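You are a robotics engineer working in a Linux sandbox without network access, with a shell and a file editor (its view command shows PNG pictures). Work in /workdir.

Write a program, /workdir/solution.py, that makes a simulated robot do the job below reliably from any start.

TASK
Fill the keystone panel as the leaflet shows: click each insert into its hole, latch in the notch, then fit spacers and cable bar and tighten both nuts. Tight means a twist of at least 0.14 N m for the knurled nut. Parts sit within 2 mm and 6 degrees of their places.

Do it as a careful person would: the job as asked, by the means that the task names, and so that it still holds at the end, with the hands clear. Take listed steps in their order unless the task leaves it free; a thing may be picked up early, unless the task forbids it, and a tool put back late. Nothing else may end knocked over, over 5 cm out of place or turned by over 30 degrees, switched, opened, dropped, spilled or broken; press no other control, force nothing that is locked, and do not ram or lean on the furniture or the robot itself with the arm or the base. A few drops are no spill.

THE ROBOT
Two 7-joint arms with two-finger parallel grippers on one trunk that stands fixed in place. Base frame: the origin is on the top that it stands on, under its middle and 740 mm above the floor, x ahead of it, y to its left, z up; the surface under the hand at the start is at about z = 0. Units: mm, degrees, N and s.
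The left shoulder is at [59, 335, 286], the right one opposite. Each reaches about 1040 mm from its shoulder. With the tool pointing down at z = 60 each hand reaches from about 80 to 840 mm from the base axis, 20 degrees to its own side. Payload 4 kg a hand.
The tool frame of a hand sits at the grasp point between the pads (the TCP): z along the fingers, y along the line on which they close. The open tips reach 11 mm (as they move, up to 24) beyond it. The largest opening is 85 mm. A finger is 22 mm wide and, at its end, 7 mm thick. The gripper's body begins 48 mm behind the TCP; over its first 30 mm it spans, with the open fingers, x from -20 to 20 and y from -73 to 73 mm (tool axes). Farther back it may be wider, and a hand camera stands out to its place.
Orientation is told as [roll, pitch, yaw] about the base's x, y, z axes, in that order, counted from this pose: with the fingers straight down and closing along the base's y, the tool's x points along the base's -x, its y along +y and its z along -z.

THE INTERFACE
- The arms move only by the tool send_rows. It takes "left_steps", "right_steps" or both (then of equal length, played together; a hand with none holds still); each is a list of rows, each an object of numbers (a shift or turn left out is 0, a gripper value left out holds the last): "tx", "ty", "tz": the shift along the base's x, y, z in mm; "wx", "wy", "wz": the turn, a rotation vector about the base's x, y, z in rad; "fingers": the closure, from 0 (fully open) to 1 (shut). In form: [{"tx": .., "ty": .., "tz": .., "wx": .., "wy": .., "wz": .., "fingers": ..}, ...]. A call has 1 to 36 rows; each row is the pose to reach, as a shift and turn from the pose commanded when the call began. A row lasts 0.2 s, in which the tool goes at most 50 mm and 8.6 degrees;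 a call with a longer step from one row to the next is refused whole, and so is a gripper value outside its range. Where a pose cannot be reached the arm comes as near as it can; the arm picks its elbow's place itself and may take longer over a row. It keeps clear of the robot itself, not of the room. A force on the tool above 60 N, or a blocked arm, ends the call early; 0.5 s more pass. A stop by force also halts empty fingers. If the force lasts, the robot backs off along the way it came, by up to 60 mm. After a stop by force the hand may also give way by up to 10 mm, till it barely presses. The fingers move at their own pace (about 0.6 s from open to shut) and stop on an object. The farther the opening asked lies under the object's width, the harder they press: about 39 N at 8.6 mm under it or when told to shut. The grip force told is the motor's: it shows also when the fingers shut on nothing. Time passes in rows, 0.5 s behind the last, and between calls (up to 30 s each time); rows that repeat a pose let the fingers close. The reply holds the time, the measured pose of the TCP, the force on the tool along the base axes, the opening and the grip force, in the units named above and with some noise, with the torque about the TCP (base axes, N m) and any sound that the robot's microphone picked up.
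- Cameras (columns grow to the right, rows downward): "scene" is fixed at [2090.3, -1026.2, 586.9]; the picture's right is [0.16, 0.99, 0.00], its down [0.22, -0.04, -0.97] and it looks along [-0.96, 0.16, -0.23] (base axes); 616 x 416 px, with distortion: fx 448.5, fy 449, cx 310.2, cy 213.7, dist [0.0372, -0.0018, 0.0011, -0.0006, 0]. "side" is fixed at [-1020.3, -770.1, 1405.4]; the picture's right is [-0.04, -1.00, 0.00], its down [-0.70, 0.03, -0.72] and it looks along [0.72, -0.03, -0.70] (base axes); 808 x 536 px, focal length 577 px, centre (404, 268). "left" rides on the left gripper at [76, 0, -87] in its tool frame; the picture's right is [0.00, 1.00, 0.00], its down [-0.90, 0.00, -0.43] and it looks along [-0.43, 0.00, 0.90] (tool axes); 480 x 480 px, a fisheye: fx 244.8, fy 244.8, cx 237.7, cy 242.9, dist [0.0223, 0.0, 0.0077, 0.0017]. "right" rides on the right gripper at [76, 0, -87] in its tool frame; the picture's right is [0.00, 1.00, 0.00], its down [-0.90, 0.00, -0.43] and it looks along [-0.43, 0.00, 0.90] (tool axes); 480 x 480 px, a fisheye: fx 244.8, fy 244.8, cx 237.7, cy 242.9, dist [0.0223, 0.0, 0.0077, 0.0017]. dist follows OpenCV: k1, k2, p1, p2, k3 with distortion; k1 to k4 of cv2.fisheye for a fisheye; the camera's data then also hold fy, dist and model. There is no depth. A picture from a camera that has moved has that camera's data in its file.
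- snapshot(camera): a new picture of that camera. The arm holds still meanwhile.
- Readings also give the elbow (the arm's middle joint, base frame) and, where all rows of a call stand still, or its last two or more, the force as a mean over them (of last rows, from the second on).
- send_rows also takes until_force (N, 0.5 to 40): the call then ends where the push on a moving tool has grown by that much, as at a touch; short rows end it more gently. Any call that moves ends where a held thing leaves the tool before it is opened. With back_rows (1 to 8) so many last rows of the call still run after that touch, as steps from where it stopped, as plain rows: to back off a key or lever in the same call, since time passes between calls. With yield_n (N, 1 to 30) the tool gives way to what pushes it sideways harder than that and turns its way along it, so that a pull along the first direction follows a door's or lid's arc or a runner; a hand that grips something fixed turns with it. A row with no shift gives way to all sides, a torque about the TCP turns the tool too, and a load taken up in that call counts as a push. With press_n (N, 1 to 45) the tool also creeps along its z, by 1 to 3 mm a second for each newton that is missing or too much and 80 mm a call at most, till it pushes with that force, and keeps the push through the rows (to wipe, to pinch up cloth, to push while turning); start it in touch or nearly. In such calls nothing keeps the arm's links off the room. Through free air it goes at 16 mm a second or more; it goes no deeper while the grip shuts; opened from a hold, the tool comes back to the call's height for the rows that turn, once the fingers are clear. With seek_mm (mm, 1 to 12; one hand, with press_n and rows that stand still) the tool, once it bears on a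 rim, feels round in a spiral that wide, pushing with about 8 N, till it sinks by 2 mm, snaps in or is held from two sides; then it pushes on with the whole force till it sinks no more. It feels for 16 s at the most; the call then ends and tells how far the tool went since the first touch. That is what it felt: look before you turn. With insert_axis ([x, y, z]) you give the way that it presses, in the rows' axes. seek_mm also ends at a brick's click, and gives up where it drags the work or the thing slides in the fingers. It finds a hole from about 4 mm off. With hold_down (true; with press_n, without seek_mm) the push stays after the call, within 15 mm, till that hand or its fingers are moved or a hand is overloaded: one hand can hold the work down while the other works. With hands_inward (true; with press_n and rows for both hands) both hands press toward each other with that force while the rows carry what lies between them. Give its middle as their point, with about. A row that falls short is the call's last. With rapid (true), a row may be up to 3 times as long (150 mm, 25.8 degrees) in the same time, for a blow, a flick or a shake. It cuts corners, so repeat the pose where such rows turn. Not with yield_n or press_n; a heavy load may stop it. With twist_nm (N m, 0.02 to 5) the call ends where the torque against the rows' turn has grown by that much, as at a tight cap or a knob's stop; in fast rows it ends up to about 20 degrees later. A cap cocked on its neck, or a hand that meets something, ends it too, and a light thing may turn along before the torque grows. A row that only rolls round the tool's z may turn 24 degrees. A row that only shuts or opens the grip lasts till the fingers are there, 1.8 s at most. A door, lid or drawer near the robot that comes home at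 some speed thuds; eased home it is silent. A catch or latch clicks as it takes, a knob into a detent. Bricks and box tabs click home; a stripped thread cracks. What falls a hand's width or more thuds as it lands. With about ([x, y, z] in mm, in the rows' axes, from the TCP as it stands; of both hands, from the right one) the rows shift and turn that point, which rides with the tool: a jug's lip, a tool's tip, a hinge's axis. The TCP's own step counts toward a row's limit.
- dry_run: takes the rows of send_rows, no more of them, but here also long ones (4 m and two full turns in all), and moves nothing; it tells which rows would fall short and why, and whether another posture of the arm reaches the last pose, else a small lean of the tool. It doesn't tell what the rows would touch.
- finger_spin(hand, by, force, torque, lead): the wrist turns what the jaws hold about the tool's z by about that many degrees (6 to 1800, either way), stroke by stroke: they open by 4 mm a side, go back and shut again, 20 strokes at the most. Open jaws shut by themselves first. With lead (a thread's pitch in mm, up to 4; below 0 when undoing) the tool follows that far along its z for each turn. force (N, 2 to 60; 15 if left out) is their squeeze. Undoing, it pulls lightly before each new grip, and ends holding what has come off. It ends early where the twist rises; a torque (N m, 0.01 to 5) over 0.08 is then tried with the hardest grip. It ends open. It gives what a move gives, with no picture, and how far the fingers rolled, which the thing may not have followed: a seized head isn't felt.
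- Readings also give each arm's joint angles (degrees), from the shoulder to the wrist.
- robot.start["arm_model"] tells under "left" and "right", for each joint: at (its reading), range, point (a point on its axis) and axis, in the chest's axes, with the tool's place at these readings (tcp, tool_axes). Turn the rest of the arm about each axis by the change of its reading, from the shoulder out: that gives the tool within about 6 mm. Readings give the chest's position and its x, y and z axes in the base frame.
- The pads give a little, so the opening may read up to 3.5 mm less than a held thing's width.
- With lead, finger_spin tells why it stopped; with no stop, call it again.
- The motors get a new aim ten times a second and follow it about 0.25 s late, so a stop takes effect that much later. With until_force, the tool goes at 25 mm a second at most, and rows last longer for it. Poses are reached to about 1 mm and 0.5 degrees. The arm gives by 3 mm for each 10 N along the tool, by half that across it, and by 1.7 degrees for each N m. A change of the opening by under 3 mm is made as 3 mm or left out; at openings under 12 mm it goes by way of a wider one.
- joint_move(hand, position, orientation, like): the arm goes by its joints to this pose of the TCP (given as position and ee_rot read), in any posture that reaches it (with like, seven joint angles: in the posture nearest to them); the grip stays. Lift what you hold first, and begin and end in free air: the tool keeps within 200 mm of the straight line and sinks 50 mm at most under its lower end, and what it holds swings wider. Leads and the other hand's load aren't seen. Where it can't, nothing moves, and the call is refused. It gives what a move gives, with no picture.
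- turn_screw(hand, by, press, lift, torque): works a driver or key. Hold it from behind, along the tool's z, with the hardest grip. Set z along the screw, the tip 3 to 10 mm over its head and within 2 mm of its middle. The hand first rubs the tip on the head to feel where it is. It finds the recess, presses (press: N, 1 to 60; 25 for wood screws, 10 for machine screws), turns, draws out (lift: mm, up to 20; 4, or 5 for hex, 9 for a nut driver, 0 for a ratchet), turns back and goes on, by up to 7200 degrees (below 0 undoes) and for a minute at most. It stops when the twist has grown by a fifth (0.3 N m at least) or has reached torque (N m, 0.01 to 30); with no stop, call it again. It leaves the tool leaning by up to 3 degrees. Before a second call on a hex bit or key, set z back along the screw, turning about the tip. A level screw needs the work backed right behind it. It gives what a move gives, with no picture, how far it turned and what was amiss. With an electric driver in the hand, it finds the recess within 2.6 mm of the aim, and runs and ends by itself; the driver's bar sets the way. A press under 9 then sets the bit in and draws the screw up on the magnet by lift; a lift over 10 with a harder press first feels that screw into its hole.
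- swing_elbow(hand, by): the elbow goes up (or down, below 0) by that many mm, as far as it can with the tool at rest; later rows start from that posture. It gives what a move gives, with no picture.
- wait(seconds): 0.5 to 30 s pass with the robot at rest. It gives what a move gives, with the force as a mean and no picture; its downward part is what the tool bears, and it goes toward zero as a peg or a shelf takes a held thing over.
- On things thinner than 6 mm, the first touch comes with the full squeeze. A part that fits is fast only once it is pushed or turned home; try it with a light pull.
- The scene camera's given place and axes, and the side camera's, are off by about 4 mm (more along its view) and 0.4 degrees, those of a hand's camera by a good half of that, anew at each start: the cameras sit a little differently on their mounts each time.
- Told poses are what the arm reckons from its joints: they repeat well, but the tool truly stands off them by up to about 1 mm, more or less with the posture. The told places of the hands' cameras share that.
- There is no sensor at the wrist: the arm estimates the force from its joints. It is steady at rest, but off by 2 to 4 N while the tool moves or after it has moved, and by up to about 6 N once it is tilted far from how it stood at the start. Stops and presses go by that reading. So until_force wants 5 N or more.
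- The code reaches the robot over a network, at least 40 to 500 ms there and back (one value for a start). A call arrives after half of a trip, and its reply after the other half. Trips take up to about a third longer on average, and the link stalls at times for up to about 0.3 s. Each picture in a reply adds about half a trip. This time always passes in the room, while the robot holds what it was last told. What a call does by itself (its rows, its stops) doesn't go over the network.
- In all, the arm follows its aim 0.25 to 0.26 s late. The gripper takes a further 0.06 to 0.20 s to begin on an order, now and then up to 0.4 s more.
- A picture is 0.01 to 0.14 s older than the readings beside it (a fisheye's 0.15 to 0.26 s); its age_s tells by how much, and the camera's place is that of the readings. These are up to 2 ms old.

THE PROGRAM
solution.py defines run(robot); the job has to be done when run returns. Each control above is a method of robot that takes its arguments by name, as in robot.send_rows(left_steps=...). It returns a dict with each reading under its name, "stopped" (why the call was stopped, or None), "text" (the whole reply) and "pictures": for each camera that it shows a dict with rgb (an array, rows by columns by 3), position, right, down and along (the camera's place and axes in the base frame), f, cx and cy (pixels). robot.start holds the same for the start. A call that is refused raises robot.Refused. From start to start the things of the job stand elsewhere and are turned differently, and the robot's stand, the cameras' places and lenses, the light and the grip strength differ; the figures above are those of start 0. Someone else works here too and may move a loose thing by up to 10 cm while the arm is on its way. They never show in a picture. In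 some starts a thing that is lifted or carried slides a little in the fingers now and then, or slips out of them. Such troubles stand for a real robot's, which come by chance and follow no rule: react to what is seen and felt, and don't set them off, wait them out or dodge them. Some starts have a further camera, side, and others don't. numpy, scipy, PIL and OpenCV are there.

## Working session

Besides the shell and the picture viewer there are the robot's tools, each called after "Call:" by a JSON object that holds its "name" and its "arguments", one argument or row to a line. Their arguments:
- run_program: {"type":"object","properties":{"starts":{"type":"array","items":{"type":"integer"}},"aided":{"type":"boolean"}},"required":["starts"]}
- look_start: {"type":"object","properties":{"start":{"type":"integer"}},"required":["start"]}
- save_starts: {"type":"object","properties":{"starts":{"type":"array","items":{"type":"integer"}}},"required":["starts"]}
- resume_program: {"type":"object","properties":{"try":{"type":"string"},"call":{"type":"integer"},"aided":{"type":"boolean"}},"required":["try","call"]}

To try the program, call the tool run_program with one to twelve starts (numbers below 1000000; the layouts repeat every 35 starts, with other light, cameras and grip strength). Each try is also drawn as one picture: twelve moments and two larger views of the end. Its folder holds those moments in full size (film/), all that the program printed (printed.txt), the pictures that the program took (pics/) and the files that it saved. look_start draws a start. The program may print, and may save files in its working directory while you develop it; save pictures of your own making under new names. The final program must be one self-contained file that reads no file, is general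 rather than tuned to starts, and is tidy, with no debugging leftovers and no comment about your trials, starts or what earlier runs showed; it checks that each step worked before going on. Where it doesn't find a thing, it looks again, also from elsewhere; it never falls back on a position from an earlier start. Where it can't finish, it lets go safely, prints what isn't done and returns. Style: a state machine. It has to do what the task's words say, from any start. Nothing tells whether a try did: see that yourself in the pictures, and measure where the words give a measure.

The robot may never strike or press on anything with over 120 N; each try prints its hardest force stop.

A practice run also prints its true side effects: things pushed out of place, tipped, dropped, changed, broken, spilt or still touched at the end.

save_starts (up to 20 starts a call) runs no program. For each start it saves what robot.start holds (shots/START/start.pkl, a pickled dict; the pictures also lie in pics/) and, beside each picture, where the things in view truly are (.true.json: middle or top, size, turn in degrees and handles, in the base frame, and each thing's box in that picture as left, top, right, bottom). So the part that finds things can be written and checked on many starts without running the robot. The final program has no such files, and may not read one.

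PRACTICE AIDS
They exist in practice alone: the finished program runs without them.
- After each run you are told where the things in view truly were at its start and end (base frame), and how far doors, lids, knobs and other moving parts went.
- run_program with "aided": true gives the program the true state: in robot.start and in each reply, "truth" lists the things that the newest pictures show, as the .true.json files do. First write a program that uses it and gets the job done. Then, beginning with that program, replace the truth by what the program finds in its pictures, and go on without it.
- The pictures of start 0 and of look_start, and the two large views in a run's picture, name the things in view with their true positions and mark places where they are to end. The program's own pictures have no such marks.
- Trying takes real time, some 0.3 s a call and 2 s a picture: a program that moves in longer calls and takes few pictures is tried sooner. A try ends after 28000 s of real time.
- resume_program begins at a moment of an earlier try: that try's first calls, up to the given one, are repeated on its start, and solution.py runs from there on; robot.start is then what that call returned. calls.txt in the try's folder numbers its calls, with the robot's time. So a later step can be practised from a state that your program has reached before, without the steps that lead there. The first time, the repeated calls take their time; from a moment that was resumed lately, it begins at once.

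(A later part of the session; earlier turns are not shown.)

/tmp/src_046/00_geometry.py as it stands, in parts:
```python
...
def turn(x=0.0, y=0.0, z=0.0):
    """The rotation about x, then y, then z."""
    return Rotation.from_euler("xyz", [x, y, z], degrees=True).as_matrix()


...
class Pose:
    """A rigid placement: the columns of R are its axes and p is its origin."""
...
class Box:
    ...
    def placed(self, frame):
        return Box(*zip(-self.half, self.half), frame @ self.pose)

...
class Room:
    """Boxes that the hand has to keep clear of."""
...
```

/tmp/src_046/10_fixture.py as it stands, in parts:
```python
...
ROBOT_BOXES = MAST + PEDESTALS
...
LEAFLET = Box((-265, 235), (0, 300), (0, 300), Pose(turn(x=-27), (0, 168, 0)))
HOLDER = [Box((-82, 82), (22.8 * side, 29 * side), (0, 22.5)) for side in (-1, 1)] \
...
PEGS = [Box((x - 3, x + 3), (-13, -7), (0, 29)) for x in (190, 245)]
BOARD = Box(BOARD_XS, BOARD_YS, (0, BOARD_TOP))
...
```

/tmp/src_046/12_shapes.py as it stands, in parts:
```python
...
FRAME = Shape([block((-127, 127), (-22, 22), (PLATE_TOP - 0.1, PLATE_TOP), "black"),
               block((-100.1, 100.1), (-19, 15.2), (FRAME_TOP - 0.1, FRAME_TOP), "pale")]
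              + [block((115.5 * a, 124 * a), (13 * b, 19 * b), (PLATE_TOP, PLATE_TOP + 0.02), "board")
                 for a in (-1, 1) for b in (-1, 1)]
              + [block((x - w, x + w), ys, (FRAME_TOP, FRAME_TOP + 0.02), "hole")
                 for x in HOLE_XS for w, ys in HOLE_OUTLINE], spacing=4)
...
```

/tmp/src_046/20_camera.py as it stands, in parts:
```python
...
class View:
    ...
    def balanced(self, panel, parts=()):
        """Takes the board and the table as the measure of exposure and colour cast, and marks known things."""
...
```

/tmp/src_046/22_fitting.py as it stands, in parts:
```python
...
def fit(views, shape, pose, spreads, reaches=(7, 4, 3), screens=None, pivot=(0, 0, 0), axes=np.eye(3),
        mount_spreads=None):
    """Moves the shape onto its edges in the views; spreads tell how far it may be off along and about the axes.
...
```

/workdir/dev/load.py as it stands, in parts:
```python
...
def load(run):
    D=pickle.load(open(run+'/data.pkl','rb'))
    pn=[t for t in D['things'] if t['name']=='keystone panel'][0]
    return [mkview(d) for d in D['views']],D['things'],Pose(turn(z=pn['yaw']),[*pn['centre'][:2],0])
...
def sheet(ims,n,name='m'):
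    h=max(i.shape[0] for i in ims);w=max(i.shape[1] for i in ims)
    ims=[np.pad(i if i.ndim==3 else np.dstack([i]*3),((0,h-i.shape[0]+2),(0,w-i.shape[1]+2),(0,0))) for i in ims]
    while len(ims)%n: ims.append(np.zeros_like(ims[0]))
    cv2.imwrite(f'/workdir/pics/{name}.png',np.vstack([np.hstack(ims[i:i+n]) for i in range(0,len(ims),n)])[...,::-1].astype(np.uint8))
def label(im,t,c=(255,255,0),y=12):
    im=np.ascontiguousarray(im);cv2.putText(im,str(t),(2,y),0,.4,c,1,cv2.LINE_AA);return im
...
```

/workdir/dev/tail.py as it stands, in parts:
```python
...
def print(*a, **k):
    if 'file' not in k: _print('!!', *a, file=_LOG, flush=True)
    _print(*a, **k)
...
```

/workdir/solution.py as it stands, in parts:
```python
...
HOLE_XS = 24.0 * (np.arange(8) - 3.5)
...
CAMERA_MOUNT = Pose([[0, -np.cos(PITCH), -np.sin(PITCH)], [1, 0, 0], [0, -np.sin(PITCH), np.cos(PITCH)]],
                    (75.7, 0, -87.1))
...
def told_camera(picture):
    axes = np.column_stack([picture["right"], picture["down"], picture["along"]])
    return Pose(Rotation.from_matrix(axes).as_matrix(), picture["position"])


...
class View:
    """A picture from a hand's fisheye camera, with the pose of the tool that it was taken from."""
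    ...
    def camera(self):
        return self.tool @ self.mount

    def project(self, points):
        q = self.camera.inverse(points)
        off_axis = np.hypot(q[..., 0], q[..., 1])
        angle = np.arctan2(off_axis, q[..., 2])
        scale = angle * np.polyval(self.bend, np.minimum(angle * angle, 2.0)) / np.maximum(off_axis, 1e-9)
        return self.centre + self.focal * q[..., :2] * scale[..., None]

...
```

Call:
{"name": "run_program", "arguments": {
  "starts": [361,367,368,369,370,373,376,377,379,381,382,383]
}}

```text
start 361: the program ran to its end; ended at 1450 s after 911 calls; force stops 0; side effects: none; picture: runs/047_start361/film.png
truly, at the start (base frame, mm): bar spacer middle [586.0, -11.0, 34.0], turned 100.0 degrees; bar spacer middle [781.0, -27.0, 6.0], turned 96.0 degrees; cable bar middle [470.0, 36.0, 26.0], turned 0.0 degrees; panel jack middle [717.0, 43.0, 23.0], turned 49.0 degrees; panel jack middle [323.0, -170.0, 9.0], turned 11.0 degrees; panel jack middle [330.0, -26.0, 31.0], turned 12.0 degrees; coax coupler middle [498.0, -26.0, 31.0], turned -5.0 degrees; panel jack middle [211.0, -54.0, 23.0], turned -16.0 degrees; panel jack middle [517.0, -202.0, 9.0], turned -64.0 degrees; panel jack middle [172.0, -100.0, 18.0], turned -178.0 degrees; blanking insert middle [220.0, -96.0, 23.0], turned -22.0 degrees; knurled nut middle [633.0, -151.0, 8.0], turned -81.0 degrees; knurled nut middle [647.0, -3.0, 22.0], turned 28.0 degrees; keystone panel leaflet middle [463.0, 184.0, 133.0], turned -1.0 degrees; keystone panel middle [470.0, -100.0, 41.0], turned 0.0 degrees; panel work board middle [470.0, -38.0, 14.0], turned 0.0 degrees
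truly, at the end (base frame, mm): bar spacer middle [358.0, -99.0, 36.0], turned 99.0 degrees; bar spacer middle [582.0, -100.0, 36.0], turned -70.0 degrees; cable bar middle [469.0, -100.0, 59.0], turned 0.0 degrees; panel jack middle [386.0, -100.0, 32.0], turned 0.0 degrees; panel jack middle [410.0, -100.0, 32.0], turned 0.0 degrees; panel jack middle [434.0, -100.0, 33.0], turned -1.0 degrees; coax coupler middle [458.0, -100.0, 32.0], turned 0.0 degrees; panel jack middle [482.0, -100.0, 32.0], turned 0.0 degrees; panel jack middle [506.0, -101.0, 32.0], turned 0.0 degrees; panel jack middle [530.0, -101.0, 32.0], turned -1.0 degrees; blanking insert middle [554.0, -101.0, 26.0], turned -1.0 degrees; knurled nut middle [358.0, -99.0, 69.0], turned -87.0 degrees; knurled nut middle [582.0, -101.0, 69.0], turned 5.0 degrees; panel work board middle [470.0, -38.0, 14.0], turned 0.0 degrees; keystone panel middle [470.0, -100.0, 41.0], turned 0.0 degrees; keystone panel leaflet middle [463.0, 184.0, 133.0], turned -1.0 degrees
The panel is filled and both nuts are tight.

start 367: the program ran to its end; ended at 1588 s after 924 calls; force stops 0; side effects: none; picture: runs/047_start367/film.png
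truly, at the start (base frame, mm): bar spacer middle [329.0, -152.0, 20.0], turned 15.0 degrees; bar spacer middle [631.0, -174.0, 20.0], turned 154.0 degrees; cable bar middle [470.0, 36.0, 26.0], turned 0.0 degrees; panel jack middle [712.0, -203.0, 9.0], turned -2.0 degrees; panel jack middle [298.0, -190.0, 9.0], turned 135.0 degrees; panel jack middle [330.0, -26.0, 31.0], turned 12.0 degrees; coax coupler middle [498.0, -26.0, 31.0], turned -5.0 degrees; panel jack middle [145.0, -46.0, 9.0], turned -95.0 degrees; panel jack middle [638.0, -76.0, 23.0], turned -165.0 degrees; panel jack middle [726.0, -7.0, 23.0], turned -113.0 degrees; blanking insert middle [294.0, 12.0, 23.0], turned 173.0 degrees; knurled nut middle [807.0, -12.0, 8.0], turned 175.0 degrees; knurled nut middle [669.0, -31.0, 22.0], turned -115.0 degrees; keystone panel leaflet middle [462.0, 186.0, 133.0], turned 3.0 degrees; keystone panel middle [470.0, -100.0, 41.0], turned 0.0 degrees; panel work board middle [470.0, -38.0, 14.0], turned 0.0 degrees
truly, at the end (base frame, mm): bar spacer middle [358.0, -99.0, 36.0], turned 15.0 degrees; bar spacer middle [582.0, -100.0, 36.0], turned 170.0 degrees; cable bar middle [470.0, -99.0, 59.0], turned 0.0 degrees; panel jack middle [386.0, -100.0, 32.0], turned 0.0 degrees; panel jack middle [410.0, -100.0, 32.0], turned 0.0 degrees; panel jack middle [434.0, -100.0, 32.0], turned 0.0 degrees; coax coupler middle [458.0, -100.0, 32.0], turned 0.0 degrees; panel jack middle [482.0, -100.0, 32.0], turned 0.0 degrees; panel jack middle [506.0, -100.0, 32.0], turned 0.0 degrees; panel jack middle [530.0, -100.0, 32.0], turned 0.0 degrees; blanking insert middle [554.0, -100.0, 26.0], turned 0.0 degrees; knurled nut middle [582.0, -100.0, 69.0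], turned -160.0 degrees; knurled nut middle [358.0, -100.0, 69.0], turned -118.0 degrees; panel work board middle [470.0, -38.0, 14.0], turned 0.0 degrees; keystone panel middle [470.0, -100.0, 41.0], turned 0.0 degrees; keystone panel leaflet middle [462.0, 186.0, 133.0], turned 3.0 degrees
LOCATE: the nut is not where it was last seen
The panel is filled and both nuts are tight.

start 368: the program ran to its end; ended at 1655 s after 1085 calls; force stops 0; side effects: none; picture: runs/047_start368/film.png
truly, at the start (base frame, mm): bar spacer middle [639.0, -161.0, 20.0], turned 159.0 degrees; bar spacer middle [669.0, -158.0, 6.0], turned -2.0 degrees; cable bar middle [470.0, 36.0, 26.0], turned 0.0 degrees; panel jack middle [784.0, -50.0, 9.0], turned -16.0 degrees; panel jack middle [150.0, -64.0, 9.0], turned -2.0 degrees; panel jack middle [330.0, -26.0, 31.0], turned 12.0 degrees; coax coupler middle [498.0, -26.0, 31.0], turned -5.0 degrees; panel jack middle [577.0, -45.0, 23.0], turned 11.0 degrees; panel jack middle [410.0, -160.0, 9.0], turned 3.0 degrees; panel jack middle [287.0, 6.0, 23.0], turned 147.0 degrees; blanking insert middle [161.0, -102.0, 9.0], turned 0.0 degrees; knurled nut middle [583.0, -188.0, 8.0], turned 74.0 degrees; knurled nut middle [645.0, -201.0, 8.0], turned 83.0 degrees; keystone panel leaflet middle [470.0, 170.0, 133.0], turned 0.0 degrees; panel work board middle [470.0, -38.0, 14.0], turned 0.0 degrees; keystone panel middle [470.0, -100.0, 41.0], turned 0.0 degrees
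truly, at the end (base frame, mm): bar spacer middle [357.0, -101.0, 36.0], turned 174.0 degrees; bar spacer middle [582.0, -100.0, 36.0], turned 128.0 degrees; cable bar middle [470.0, -101.0, 59.0], turned 0.0 degrees; panel jack middle [386.0, -100.0, 32.0], turned 0.0 degrees; panel jack middle [410.0, -100.0, 32.0], turned 0.0 degrees; panel jack middle [434.0, -100.0, 32.0], turned 0.0 degrees; coax coupler middle [458.0, -100.0, 32.0], turned 0.0 degrees; panel jack middle [482.0, -100.0, 33.0], turned 0.0 degrees; panel jack middle [506.0, -100.0, 32.0], turned 0.0 degrees; panel jack middle [530.0, -100.0, 32.0], turned -1.0 degrees; blanking insert middle [554.0, -100.0, 26.0], turned 0.0 degrees; knurled nut middle [358.0, -100.0, 69.0], turned 85.0 degrees; knurled nut middle [582.0, -99.0, 69.0], turned 82.0 degrees; panel work board middle [470.0, -38.0, 14.0], turned 0.0 degrees; keystone panel middle [470.0, -100.0, 41.0], turned 0.0 degrees; keystone panel leaflet middle [470.0, 170.0, 133.0], turned 0.0 degrees
SET_DOWN: the right arm was stopped: stopped in row 21 (right hand): the held thing left the tool; the commanded pose is now the measured one
PICK: the green jack has moved
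ALIGN: the right arm was stopped: stopped in row 14 (right hand): the held thing left the tool; the commanded pose is now the measured one
The panel is filled and both nuts are tight.

start 369: the program ran to its end; ended at 1525 s after 897 calls; force stops 0; side effects: none; picture: runs/047_start369/film.png
truly, at the start (base frame, mm): bar spacer middle [462.0, 4.0, 34.0], turned -69.0 degrees; bar spacer middle [781.0, 37.0, 6.0], turned 90.0 degrees; cable bar middle [470.0, 36.0, 26.0], turned 0.0 degrees; panel jack middle [677.0, 8.0, 23.0], turned -121.0 degrees; panel jack middle [178.0, -181.0, 9.0], turned 135.0 degrees; panel jack middle [330.0, -26.0, 31.0], turned 12.0 degrees; coax coupler middle [498.0, -26.0, 31.0], turned -5.0 degrees; panel jack middle [278.0, -27.0, 23.0], turned -159.0 degrees; panel jack middle [294.0, -156.0, 17.0], turned -161.0 degrees; panel jack middle [273.0, -73.0, 23.0], turned 87.0 degrees; blanking insert middle [189.0, -67.0, 23.0], turned -127.0 degrees; knurled nut middle [739.0, -96.0, 22.0], turned 101.0 degrees; knurled nut middle [748.0, -197.0, 8.0], turned -47.0 degrees; keystone panel leaflet middle [441.0, 199.0, 133.0], turned 3.0 degrees; keystone panel middle [470.0, -100.0, 41.0], turned 0.0 degrees; panel work board middle [470.0, -38.0, 14.0], turned 0.0 degrees
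truly, at the end (base frame, mm): bar spacer middle [358.0, -99.0, 36.0], turned -69.0 degrees; bar spacer middle [582.0, -100.0, 36.0], turned -8.0 degrees; cable bar middle [471.0, -99.0, 59.0], turned 0.0 degrees; panel jack middle [386.0, -100.0, 33.0], turned -1.0 degrees; panel jack middle [410.0, -100.0, 32.0], turned 0.0 degrees; panel jack middle [434.0, -100.0, 32.0], turned 0.0 degrees; coax coupler middle [458.0, -100.0, 32.0], turned 0.0 degrees; panel jack middle [482.0, -100.0, 32.0], turned -1.0 degrees; panel jack middle [506.0, -100.0, 32.0], turned -1.0 degrees; panel jack middle [530.0, -100.0, 32.0], turned -1.0 degrees; blanking insert middle [554.0, -100.0, 26.0], turned 0.0 degrees; knurled nut middle [358.0, -99.0, 69.0], turned 17.0 degrees; knurled nut middle [582.0, -100.0, 69.0], turned -55.0 degrees; keystone panel middle [470.0, -100.0, 41.0], turned 0.0 degrees; panel work board middle [470.0, -38.0, 14.0], turned 0.0 degrees; keystone panel leaflet middle [441.0, 199.0, 133.0], turned 3.0 degrees
PICK: the green jack has moved
The panel is filled and both nuts are tight.

start 370: the program ran to its end; ended at 1608 s after 896 calls; force stops 0; side effects: none; picture: runs/047_start370/film.png
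truly, at the start (base frame, mm): bar spacer middle [600.0, -182.0, 20.0], turned 77.0 degrees; bar spacer middle [757.0, -98.0, 34.0], turned 56.0 degrees; cable bar middle [470.0, 36.0, 26.0], turned 0.0 degrees; panel jack middle [426.0, -209.0, 9.0], turned -144.0 degrees; panel jack middle [154.0, -28.0, 9.0], turned -130.0 degrees; panel jack middle [330.0, -26.0, 31.0], turned 12.0 degrees; coax coupler middle [498.0, -26.0, 31.0], turned -5.0 degrees; panel jack middle [129.0, -98.0, 9.0], turned 141.0 degrees; panel jack middle [315.0, -92.0, 23.0], turned -57.0 degrees; panel jack middle [703.0, 36.0, 23.0], turned -42.0 degrees; blanking insert middle [204.0, -62.0, 23.0], turned 40.0 degrees; knurled nut middle [815.0, -81.0, 8.0], turned -108.0 degrees; knurled nut middle [678.0, -150.0, 8.0], turned 142.0 degrees; keystone panel leaflet middle [471.0, 189.0, 133.0], turned 3.0 degrees; panel work board middle [470.0, -38.0, 14.0], turned 0.0 degrees; keystone panel middle [470.0, -100.0, 41.0], turned 0.0 degrees
truly, at the end (base frame, mm): bar spacer middle [358.0, -100.0, 36.0], turned 92.0 degrees; bar spacer middle [582.0, -99.0, 36.0], turned 57.0 degrees; cable bar middle [470.0, -100.0, 59.0], turned 0.0 degrees; panel jack middle [386.0, -100.0, 32.0], turned 0.0 degrees; panel jack middle [410.0, -100.0, 32.0], turned -1.0 degrees; panel jack middle [434.0, -100.0, 32.0], turned 0.0 degrees; coax coupler middle [458.0, -100.0, 32.0], turned 0.0 degrees; panel jack middle [482.0, -100.0, 33.0], turned 0.0 degrees; panel jack middle [506.0, -100.0, 32.0], turned 0.0 degrees; panel jack middle [530.0, -100.0, 33.0], turned 0.0 degrees; blanking insert middle [554.0, -100.0, 26.0], turned 0.0 degrees; knurled nut middle [582.0, -100.0, 69.0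], turned -178.0 degrees; knurled nut middle [358.0, -99.0, 69.0], turned 159.0 degrees; keystone panel middle [470.0, -100.0, 41.0], turned 0.0 degrees; panel work board middle [470.0, -38.0, 14.0], turned 0.0 degrees; keystone panel leaflet middle [471.0, 189.0, 133.0], turned 3.0 degrees
The panel is filled and both nuts are tight.

start 373: the program ran to its end; ended at 1367 s after 798 calls; force stops 0; side effects: none; picture: runs/047_start373/film.png
truly, at the start (base frame, mm): bar spacer middle [807.0, -70.0, 20.0], turned -143.0 degrees; bar spacer middle [812.0, -17.0, 20.0], turned -72.0 degrees; cable bar middle [470.0, 36.0, 26.0], turned 0.0 degrees; panel jack middle [564.0, -30.0, 23.0], turned -25.0 degrees; panel jack middle [238.0, 31.0, 23.0], turned 91.0 degrees; panel jack middle [330.0, -26.0, 31.0], turned 12.0 degrees; coax coupler middle [498.0, -26.0, 31.0], turned -5.0 degrees; panel jack middle [170.0, -77.0, 16.0], turned 180.0 degrees; panel jack middle [258.0, -52.0, 23.0], turned 163.0 degrees; panel jack middle [304.0, 14.0, 23.0], turned 117.0 degrees; blanking insert middle [206.0, -170.0, 9.0], turned 174.0 degrees; knurled nut middle [460.0, -157.0, 8.0], turned 154.0 degrees; knurled nut middle [646.0, -152.0, 8.0], turned 104.0 degrees; keystone panel leaflet middle [434.0, 197.0, 133.0], turned 5.0 degrees; keystone panel middle [470.0, -100.0, 41.0], turned 0.0 degrees; panel work board middle [470.0, -38.0, 14.0], turned 0.0 degrees
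truly, at the end (base frame, mm): bar spacer middle [357.0, -99.0, 36.0], turned 172.0 degrees; bar spacer middle [582.0, -101.0, 36.0], turned -35.0 degrees; cable bar middle [469.0, -99.0, 59.0], turned 0.0 degrees; panel jack middle [386.0, -100.0, 32.0], turned 0.0 degrees; panel jack middle [410.0, -100.0, 32.0], turned -1.0 degrees; panel jack middle [434.0, -100.0, 32.0], turned 0.0 degrees; coax coupler middle [458.0, -100.0, 32.0], turned -1.0 degrees; panel jack middle [482.0, -100.0, 32.0], turned 0.0 degrees; panel jack middle [506.0, -100.0, 32.0], turned 0.0 degrees; panel jack middle [530.0, -100.0, 32.0], turned -1.0 degrees; blanking insert middle [554.0, -100.0, 26.0], turned -1.0 degrees; knurled nut middle [358.0, -99.0, 69.0], turned 150.0 degrees; knurled nut middle [582.0, -100.0, 69.0], turned 83.0 degrees; panel work board middle [470.0, -38.0, 14.0], turned 0.0 degrees; keystone panel middle [470.0, -100.0, 41.0], turned 0.0 degrees; keystone panel leaflet middle [434.0, 197.0, 133.0], turned 5.0 degrees
The panel is filled and both nuts are tight.

start 376: the program ran to its end; ended at 1459 s after 908 calls; force stops 0; side effects: none; picture: runs/047_start376/film.png
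truly, at the start (base frame, mm): bar spacer middle [752.0, 22.0, 34.0], turned -110.0 degrees; bar spacer middle [752.0, -199.0, 20.0], turned 75.0 degrees; cable bar middle [470.0, 36.0, 26.0], turned 0.0 degrees; panel jack middle [693.0, -175.0, 9.0], turned -73.0 degrees; panel jack middle [149.0, -161.0, 9.0], turned 115.0 degrees; panel jack middle [330.0, -26.0, 31.0], turned 12.0 degrees; coax coupler middle [498.0, -26.0, 31.0], turned -5.0 degrees; panel jack middle [382.0, -2.0, 23.0], turned 61.0 degrees; panel jack middle [656.0, 0.0, 23.0], turned 66.0 degrees; panel jack middle [260.0, -153.0, 15.0], turned -91.0 degrees; blanking insert middle [259.0, -195.0, 9.0], turned -67.0 degrees; knurled nut middle [657.0, -96.0, 22.0], turned 135.0 degrees; knurled nut middle [801.0, -42.0, 8.0], turned -122.0 degrees; keystone panel leaflet middle [475.0, 177.0, 133.0], turned 2.0 degrees; panel work board middle [470.0, -38.0, 14.0], turned 0.0 degrees; keystone panel middle [470.0, -100.0, 41.0], turned 0.0 degrees
truly, at the end (base frame, mm): bar spacer middle [581.0, -101.0, 36.0], turned -111.0 degrees; bar spacer middle [358.0, -99.0, 36.0], turned 105.0 degrees; cable bar middle [469.0, -99.0, 59.0], turned 0.0 degrees; panel jack middle [386.0, -100.0, 32.0], turned 0.0 degrees; panel jack middle [410.0, -100.0, 32.0], turned 0.0 degrees; panel jack middle [434.0, -100.0, 32.0], turned 0.0 degrees; coax coupler middle [458.0, -100.0, 32.0], turned 1.0 degrees; panel jack middle [482.0, -100.0, 32.0], turned 0.0 degrees; panel jack middle [506.0, -100.0, 32.0], turned -1.0 degrees; panel jack middle [530.0, -101.0, 32.0], turned 0.0 degrees; blanking insert middle [554.0, -101.0, 26.0], turned -1.0 degrees; knurled nut middle [358.0, -99.0, 69.0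], turned 129.0 degrees; knurled nut middle [582.0, -101.0, 69.0], turned 174.0 degrees; panel work board middle [470.0, -38.0, 14.0], turned 0.0 degrees; keystone panel middle [470.0, -100.0, 41.0], turned 0.0 degrees; keystone panel leaflet middle [475.0, 177.0, 133.0], turned 2.0 degrees
PICK: the blue jack has moved
The panel is filled and both nuts are tight.

start 377: the program ran to its end; ended at 1527 s after 933 calls; force stops 0; side effects: none; picture: runs/047_start377/film.png
truly, at the start (base frame, mm): bar spacer middle [624.0, 34.0, 34.0], turned 167.0 degrees; bar spacer middle [695.0, -198.0, 20.0], turned -76.0 degrees; cable bar middle [470.0, 36.0, 26.0], turned 0.0 degrees; panel jack middle [463.0, -153.0, 9.0], turned 0.0 degrees; panel jack middle [521.0, -159.0, 9.0], turned 109.0 degrees; panel jack middle [330.0, -26.0, 31.0], turned 12.0 degrees; coax coupler middle [498.0, -26.0, 31.0], turned -5.0 degrees; panel jack middle [223.0, -65.0, 23.0], turned -30.0 degrees; panel jack middle [655.0, -55.0, 23.0], turned 15.0 degrees; panel jack middle [206.0, 20.0, 23.0], turned 99.0 degrees; blanking insert middle [318.0, -131.0, 23.0], turned 4.0 degrees; knurled nut middle [744.0, -23.0, 22.0], turned -153.0 degrees; knurled nut middle [746.0, -104.0, 22.0], turned -77.0 degrees; keystone panel leaflet middle [467.0, 188.0, 133.0], turned -3.0 degrees; keystone panel middle [470.0, -100.0, 41.0], turned 0.0 degrees; panel work board middle [470.0, -38.0, 14.0], turned 0.0 degrees
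truly, at the end (base frame, mm): bar spacer middle [357.0, -99.0, 36.0], turned 171.0 degrees; bar spacer middle [582.0, -101.0, 36.0], turned -61.0 degrees; cable bar middle [470.0, -99.0, 59.0], turned 0.0 degrees; panel jack middle [386.0, -100.0, 33.0], turned 0.0 degrees; panel jack middle [410.0, -100.0, 32.0], turned 0.0 degrees; panel jack middle [434.0, -100.0, 33.0], turned -1.0 degrees; coax coupler middle [458.0, -100.0, 32.0], turned 0.0 degrees; panel jack middle [482.0, -100.0, 32.0], turned 0.0 degrees; panel jack middle [506.0, -100.0, 33.0], turned 0.0 degrees; panel jack middle [530.0, -101.0, 33.0], turned 0.0 degrees; blanking insert middle [554.0, -101.0, 26.0], turned 0.0 degrees; knurled nut middle [358.0, -99.0, 69.0], turned -133.0 degrees; knurled nut middle [582.0, -101.0, 69.0], turned -98.0 degrees; panel work board middle [470.0, -38.0, 14.0], turned 0.0 degrees; keystone panel middle [470.0, -100.0, 41.0], turned 0.0 degrees; keystone panel leaflet middle [467.0, 188.0, 133.0], turned -3.0 degrees
The panel is filled and both nuts are tight.

start 379: the program ran to its end; ended at 1880 s after 1191 calls; force stops 0; side effects: none; picture: runs/047_start379/film.png
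truly, at the start (base frame, mm): bar spacer middle [378.0, -175.0, 6.0], turned 159.0 degrees; bar spacer middle [494.0, -147.0, 20.0], turned 60.0 degrees; cable bar middle [470.0, 36.0, 26.0], turned 0.0 degrees; panel jack middle [685.0, -184.0, 9.0], turned 32.0 degrees; panel jack middle [218.0, -206.0, 9.0], turned 16.0 degrees; panel jack middle [330.0, -26.0, 31.0], turned 12.0 degrees; coax coupler middle [498.0, -26.0, 31.0], turned -5.0 degrees; panel jack middle [282.0, 47.0, 23.0], turned -4.0 degrees; panel jack middle [272.0, -102.0, 23.0], turned -146.0 degrees; panel jack middle [222.0, -54.0, 23.0], turned -121.0 degrees; blanking insert middle [239.0, -159.0, 9.0], turned -143.0 degrees; knurled nut middle [673.0, 13.0, 22.0], turned -138.0 degrees; knurled nut middle [636.0, -203.0, 8.0], turned 69.0 degrees; keystone panel leaflet middle [469.0, 187.0, 133.0], turned -5.0 degrees; panel work board middle [470.0, -38.0, 14.0], turned 0.0 degrees; keystone panel middle [470.0, -100.0, 41.0], turned 0.0 degrees
truly, at the end (base frame, mm): bar spacer middle [358.0, -99.0, 36.0], turned 100.0 degrees; bar spacer middle [582.0, -101.0, 36.0], turned 49.0 degrees; cable bar middle [470.0, -101.0, 59.0], turned 0.0 degrees; panel jack middle [386.0, -100.0, 32.0], turned 0.0 degrees; panel jack middle [410.0, -100.0, 32.0], turned 0.0 degrees; panel jack middle [434.0, -100.0, 32.0], turned 0.0 degrees; coax coupler middle [458.0, -100.0, 32.0], turned 0.0 degrees; panel jack middle [482.0, -100.0, 32.0], turned 0.0 degrees; panel jack middle [506.0, -100.0, 32.0], turned 0.0 degrees; panel jack middle [530.0, -100.0, 32.0], turned -1.0 degrees; blanking insert middle [554.0, -100.0, 26.0], turned 0.0 degrees; knurled nut middle [582.0, -100.0,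 69.0], turned -153.0 degrees; knurled nut middle [358.0, -99.0, 69.0], turned -48.0 degrees; keystone panel middle [470.0, -100.0, 41.0], turned 0.0 degrees; panel work board middle [470.0, -38.0, 14.0], turned 0.0 degrees; keystone panel leaflet middle [469.0, 187.0, 133.0], turned -5.0 degrees
SET_DOWN: the right arm was stopped: stopped in row 10 (right hand): the held thing left the tool; the commanded pose is now the measured one
ALIGN: the right arm was stopped: stopped in row 8 (right hand): the held thing left the tool; the commanded pose is now the measured one
ALIGN: the right arm was stopped: stopped in row 8 (right hand): the held thing left the tool; the commanded pose is now the measured one
PICK: the right arm was stopped as it rose: stopped in row 4 (right hand): the held thing left the tool; the commanded pose is now the measured one
ALIGN: the right arm was stopped: stopped in row 1 (right hand): the held thing left the tool; the commanded pose is now the measured one
The panel is filled and both nuts are tight.

start 381: the program ran to its end; ended at 1833 s after 993 calls; force stops 0; side effects: none; picture: runs/047_start381/film.png
truly, at the start (base frame, mm): bar spacer middle [610.0, -45.0, 34.0], turned 69.0 degrees; bar spacer middle [740.0, -145.0, 20.0], turned 121.0 degrees; cable bar middle [470.0, 36.0, 26.0], turned 0.0 degrees; panel jack middle [705.0, -119.0, 23.0], turned -63.0 degrees; panel jack middle [201.0, -168.0, 9.0], turned -103.0 degrees; panel jack middle [330.0, -26.0, 31.0], turned 12.0 degrees; coax coupler middle [498.0, -26.0, 31.0], turned -5.0 degrees; panel jack middle [281.0, -54.0, 23.0], turned 11.0 degrees; panel jack middle [711.0, 2.0, 23.0], turned -161.0 degrees; panel jack middle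 [292.0, -168.0, 9.0], turned -136.0 degrees; blanking insert middle [155.0, -36.0, 10.0], turned 158.0 degrees; knurled nut middle [654.0, 23.0, 22.0], turned 176.0 degrees; knurled nut middle [556.0, -45.0, 22.0], turned -96.0 degrees; keystone panel leaflet middle [459.0, 184.0, 133.0], turned -3.0 degrees; keystone panel middle [470.0, -100.0, 41.0], turned 0.0 degrees; panel work board middle [470.0, -38.0, 14.0], turned 0.0 degrees
truly, at the end (base frame, mm): bar spacer middle [359.0, -100.0, 36.0], turned 81.0 degrees; bar spacer middle [583.0, -100.0, 36.0], turned 146.0 degrees; cable bar middle [470.0, -101.0, 59.0], turned 0.0 degrees; panel jack middle [386.0, -100.0, 32.0], turned 0.0 degrees; panel jack middle [410.0, -100.0, 32.0], turned 0.0 degrees; panel jack middle [435.0, -100.0, 33.0], turned 0.0 degrees; coax coupler middle [458.0, -100.0, 32.0], turned 0.0 degrees; panel jack middle [482.0, -100.0, 32.0], turned 0.0 degrees; panel jack middle [507.0, -100.0, 32.0], turned 0.0 degrees; panel jack middle [531.0, -100.0, 32.0], turned 0.0 degrees; blanking insert middle [554.0, -100.0, 26.0], turned 0.0 degrees; knurled nut middle [582.0, -100.0, 69.0], turned 150.0 degrees; knurled nut middle [358.0, -99.0, 69.0], turned -105.0 degrees; panel work board middle [470.0, -38.0, 14.0], turned 0.0 degrees; keystone panel middle [470.0, -100.0, 41.0], turned 0.0 degrees; keystone panel leaflet middle [459.0, 184.0, 133.0], turned -3.0 degrees
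truly, parts that move: brown shipping carton back bottom flap turns from 90 (shut) to 0 (open) degrees: 0 at the start, 0 to 0 on the way, 0 at the end; brown shipping carton back wall turns from 90 (shut) to 0 (open) degrees: 178 at the start, 178 to 178 on the way, 178 at the end; brown shipping carton left wall turns from 90 (shut) to 0 (open) degrees: 2 at the start, 2 to 2 on the way, 2 at the end; brown shipping carton left bottom flap turns from 90 (shut) to 0 (open) degrees: 0 at the start, 0 to 0 on the way, 0 at the end; brown shipping carton right bottom flap turns from 90 (shut) to 0 (open) degrees: -0 at the start, -0 to -0 on the way, -0 at the end
ALIGN: the right arm was stopped: stopped in row 9 (right hand): the held thing left the tool; the commanded pose is now the measured one
SET_DOWN: the blanking insert slipped out of the fingers
The panel is filled and both nuts are tight.

start 382: the program ran to its end; ended at 1672 s after 1102 calls; force stops 0; side effects: none; picture: runs/047_start382/film.png
truly, at the start (base frame, mm): bar spacer middle [644.0, -194.0, 20.0], turned 16.0 degrees; bar spacer middle [780.0, -23.0, 20.0], turned -132.0 degrees; cable bar middle [470.0, 36.0, 26.0], turned 0.0 degrees; panel jack middle [716.0, 26.0, 23.0], turned 127.0 degrees; panel jack middle [303.0, -87.0, 23.0], turned -2.0 degrees; panel jack middle [330.0, -26.0, 31.0], turned 12.0 degrees; coax coupler middle [498.0, -26.0, 31.0], turned -5.0 degrees; panel jack middle [159.0, -22.0, 9.0], turned 32.0 degrees; panel jack middle [806.0, -93.0, 9.0], turned 98.0 degrees; panel jack middle [538.0, -167.0, 10.0], turned -75.0 degrees; blanking insert middle [275.0, -196.0, 9.0], turned -130.0 degrees; knurled nut middle [679.0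, -73.0, 22.0], turned 83.0 degrees; knurled nut middle [496.0, -152.0, 8.0], turned 87.0 degrees; keystone panel leaflet middle [453.0, 187.0, 133.0], turned -1.0 degrees; keystone panel middle [470.0, -100.0, 41.0], turned 0.0 degrees; panel work board middle [470.0, -38.0, 14.0], turned 0.0 degrees
truly, at the end (base frame, mm): bar spacer middle [358.0, -100.0, 36.0], turned 44.0 degrees; bar spacer middle [582.0, -100.0, 36.0], turned -130.0 degrees; cable bar middle [471.0, -100.0, 59.0], turned 0.0 degrees; panel jack middle [386.0, -100.0, 32.0], turned 0.0 degrees; panel jack middle [410.0, -100.0, 32.0], turned 0.0 degrees; panel jack middle [434.0, -100.0, 33.0], turned -1.0 degrees; coax coupler middle [458.0, -100.0, 32.0], turned 0.0 degrees; panel jack middle [482.0, -100.0, 33.0], turned 0.0 degrees; panel jack middle [506.0, -100.0, 32.0], turned 0.0 degrees; panel jack middle [530.0, -100.0, 32.0], turned 0.0 degrees; blanking insert middle [554.0, -101.0, 26.0], turned 0.0 degrees; knurled nut middle [582.0, -100.0, 69.0], turned 59.0 degrees; knurled nut middle [358.0, -100.0, 69.0], turned 83.0 degrees; panel work board middle [470.0, -38.0, 14.0], turned 0.0 degrees; keystone panel middle [470.0, -100.0, 41.0], turned 0.0 degrees; keystone panel leaflet middle [453.0, 187.0, 133.0], turned -1.0 degrees
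LOCATE: the blanking insert is not where it was last seen
LOCATE: the blanking insert is not where it was last seen
LOCATE: the blanking insert is not where it was last seen
The panel is filled and both nuts are tight.

start 383: the program ran to its end; ended at 1786 s after 1178 calls; force stops 0; side effects: none; picture: runs/047_start383/film.png
truly, at the start (base frame, mm): bar spacer middle [668.0, -145.0, 20.0], turned 104.0 degrees; bar spacer middle [784.0, -59.0, 6.0], turned -91.0 degrees; cable bar middle [470.0, 36.0, 26.0], turned 0.0 degrees; panel jack middle [655.0, -40.0, 23.0], turned -55.0 degrees; panel jack middle [282.0, 31.0, 23.0], turned 55.0 degrees; panel jack middle [330.0, -26.0, 31.0], turned 12.0 degrees; coax coupler middle [498.0, -26.0, 31.0], turned -5.0 degrees; panel jack middle [434.0, -151.0, 9.0], turned -11.0 degrees; panel jack middle [542.0, -176.0, 9.0], turned -82.0 degrees; panel jack middle [219.0, -42.0, 23.0], turned -108.0 degrees; blanking insert middle [161.0, -108.0, 9.0], turned 63.0 degrees; knurled nut middle [787.0, -100.0, 8.0], turned -131.0 degrees; knurled nut middle [730.0, -89.0, 22.0], turned -81.0 degrees; keystone panel leaflet middle [460.0, 194.0, 133.0], turned 5.0 degrees; keystone panel middle [470.0, -100.0, 41.0], turned 0.0 degrees; panel work board middle [470.0, -38.0, 14.0], turned 0.0 degrees
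truly, at the end (base frame, mm): bar spacer middle [358.0, -99.0, 36.0], turned 123.0 degrees; bar spacer middle [582.0, -100.0, 36.0], turned 127.0 degrees; cable bar middle [471.0, -99.0, 59.0], turned 0.0 degrees; panel jack middle [386.0, -100.0, 32.0], turned 0.0 degrees; panel jack middle [410.0, -100.0, 32.0], turned -1.0 degrees; panel jack middle [434.0, -100.0, 32.0], turned 0.0 degrees; coax coupler middle [458.0, -100.0, 32.0], turned 0.0 degrees; panel jack middle [482.0, -100.0, 32.0], turned 0.0 degrees; panel jack middle [506.0, -100.0, 32.0], turned -1.0 degrees; panel jack middle [530.0, -101.0, 32.0], turned -1.0 degrees; blanking insert middle [554.0, -101.0, 26.0], turned 0.0 degrees; knurled nut middle [582.0, -101.0, 69.0], turned -122.0 degrees; knurled nut middle [358.0, -99.0, 69.0], turned -87.0 degrees; panel work board middle [470.0, -38.0, 14.0], turned 0.0 degrees; keystone panel middle [470.0, -100.0, 41.0], turned 0.0 degrees; keystone panel leaflet middle [460.0, 194.0, 133.0], turned 5.0 degrees
SET_DOWN: the right arm was stopped: stopped in row 8 (right hand): the held thing left the tool; the commanded pose is now the measured one
ALIGN: the right arm was stopped: stopped in row 16 (right hand): the held thing left the tool; the commanded pose is now the measured one
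SET_DOWN: the right arm was stopped: stopped in row 10 (right hand): the held thing left the tool; the commanded pose is now the measured one
SET_DOWN: the right arm was stopped: stopped in row 6 (right hand): the held thing left the tool; the commanded pose is now the measured one
The panel is filled and both nuts are tight.
```

```bash
cd /workdir && md5sum solution.py runs/047_start383/solution.py && python - <<'E'
import json,glob,cv2,numpy as np
exec(open('/workdir/dev/load.py').read())
num=lambda x:int(x.split('/')[-1].split('_')[0])
ims=[]
xs=np.arange(-125,125,.42);ys=np.arange(24,-24,-.42)
for r in sorted(glob.glob('runs/047_start*')):
    fs=sorted((x for x in glob.glob(r+'/pics/*.png') if num(x)>0),key=num)
    best=None
    seats=np.array([[470+x,-100,45.] for x in HOLE_XS])
    P=np.stack(np.broadcast_arrays(470+xs[None],-100+ys[:,None],44.),-1)
    for f in fs[-46:]:
        p=json.load(open(f[:-3]+'json'));p['rgb']=cv2.imread(f)[...,::-1]
        v=View(p,told_camera(p)@CAMERA_MOUNT.inverse,CAMERA_MOUNT,36)
        uv=v.project(seats);d=np.linalg.norm(seats-v.camera.p,axis=1)
        ok=(np.hypot(*(uv-240).T)<225)&((uv[:,1]<255))
        side=abs(v.camera.p[1]+100)
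        sc=ok.sum()*100-d.mean()/3+min(side,60)/3
        if best is None or sc>best[0]: best=(sc,v,f)
    _,v,f=best
    uv=v.project(P).astype(np.float32)
    ims.append(label(cv2.remap(np.ascontiguousarray(v.rgb),uv[...,0],uv[...,1],cv2.INTER_CUBIC),r[-3:]+' '+f.split('/')[-1][:4]))
sheet(ims,2)
E
for s in 361 367 368 369 370 373 376 377 379 381 382 383; do echo -n "$s:$(grep -c 'left the tool\|slipped out' runs/047_start$s/printed.txt) "; done
```

```text
0997000b6633bef172e1e2d17af6b6bc  solution.py
0997000b6633bef172e1e2d17af6b6bc  runs/047_start383/solution.py
361:0 367:0 368:2 369:0 370:0 373:0 376:0 377:0 379:5 381:2 382:0 383:4 
```

View /workdir/pics/m.png

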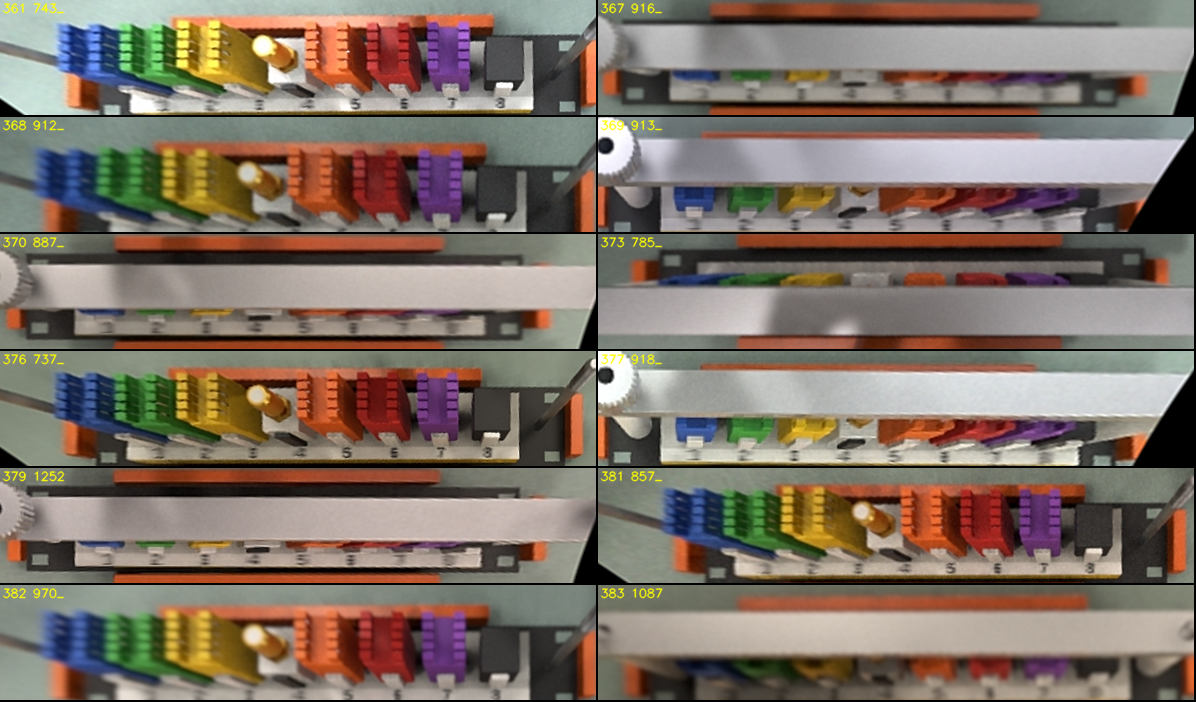

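View /workdir/runs/047_start382/film.png

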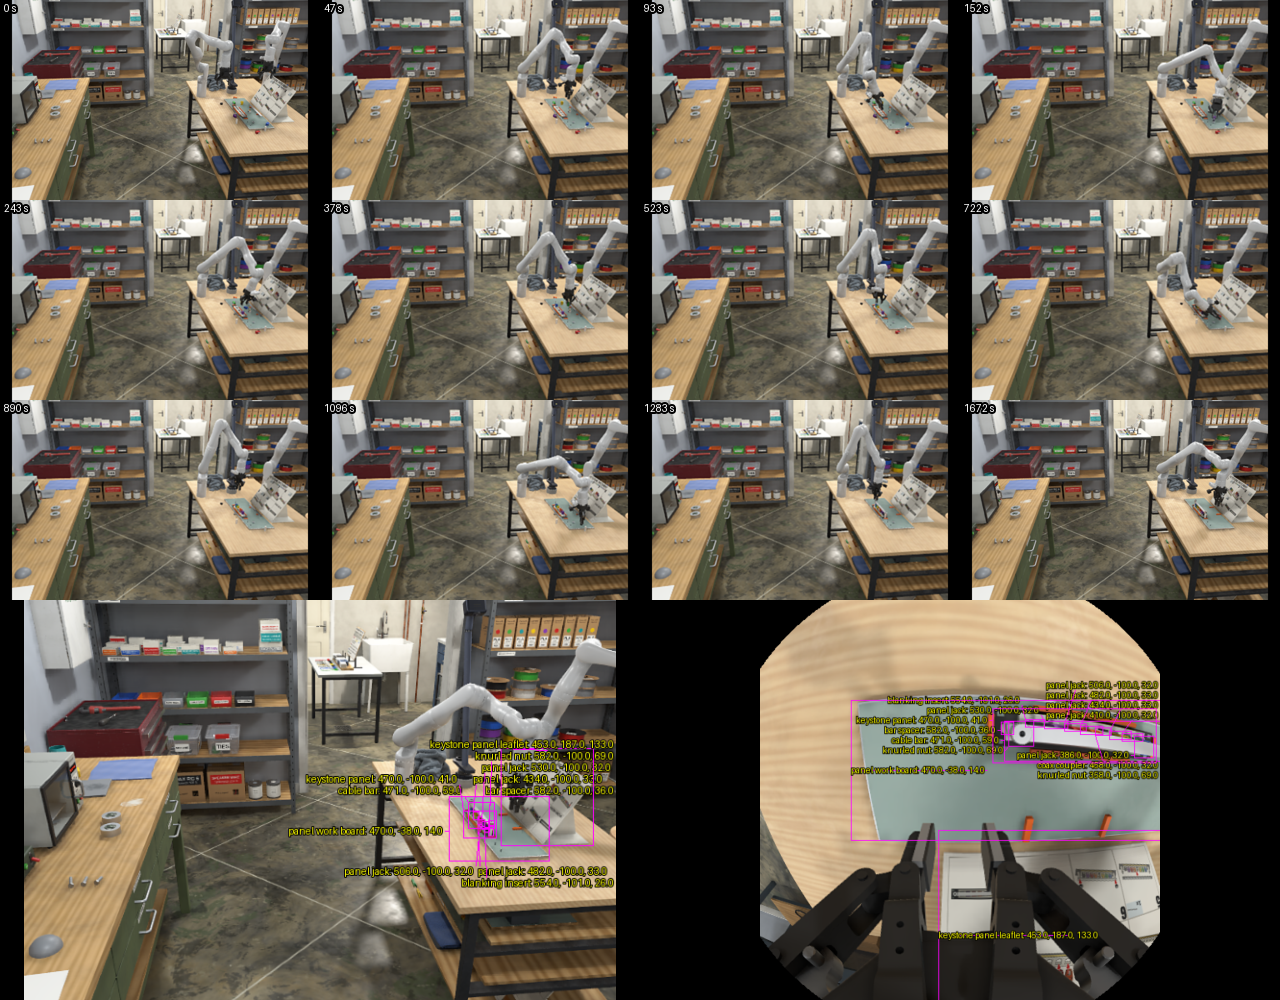

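```bash
cd /workdir && cat > dev/t382.py <<'E'
import json
exec(open('/workdir/dev/load.py').read())
run='047_start382'
num=lambda x:int(x.split('/')[-1].split('_')[0])
fs=sorted((x for x in glob.glob(f'/workdir/runs/{run}/pics/*.png') if num(x)>0),key=num)
def view(n,mount=CAMERA_MOUNT):
    p=json.load(open(fs[n-1][:-3]+'json'));p['rgb']=cv2.imread(fs[n-1])[...,::-1]
    return View(p,told_camera(p)@CAMERA_MOUNT.inverse,mount,36)
n=0;waits=[]
for l in open(f'/workdir/runs/{run}/calls.txt'):
    n+='snapshot' in l
    if 'wait' in l: waits.append(n)
print(waits,n,len(fs))
panel=Pose(p=(470,-100,0))
V=[view(n).balanced(panel) for n in range(2,9)]
sc=Room([b.placed(panel) for b in [BOARD,LEAFLET]+HOLDER+PEGS]+ROBOT_BOXES)
panel=fit(V,FRAME,panel,(5,5,.1,.02,.02,3),(10,7,4,3,3,3),sc,mount_spreads=(3,3,3,.4,.4,.4))
panel=Pose(turn(z=panel.yaw),panel.p*[1,1,0])
ims=[]
for w in waits:
    for k in range(w-4,w+1):
        v=view(k,V[0].mount);ims.append(label(cv2.resize(np.ascontiguousarray(v.rgb),(240,240),interpolation=cv2.INTER_AREA),(k,v.camera.p.round().astype(int).tolist())))
sheet(ims,5)
E
python dev/t382.py
```

```text
[119, 144, 169] 243 243
```

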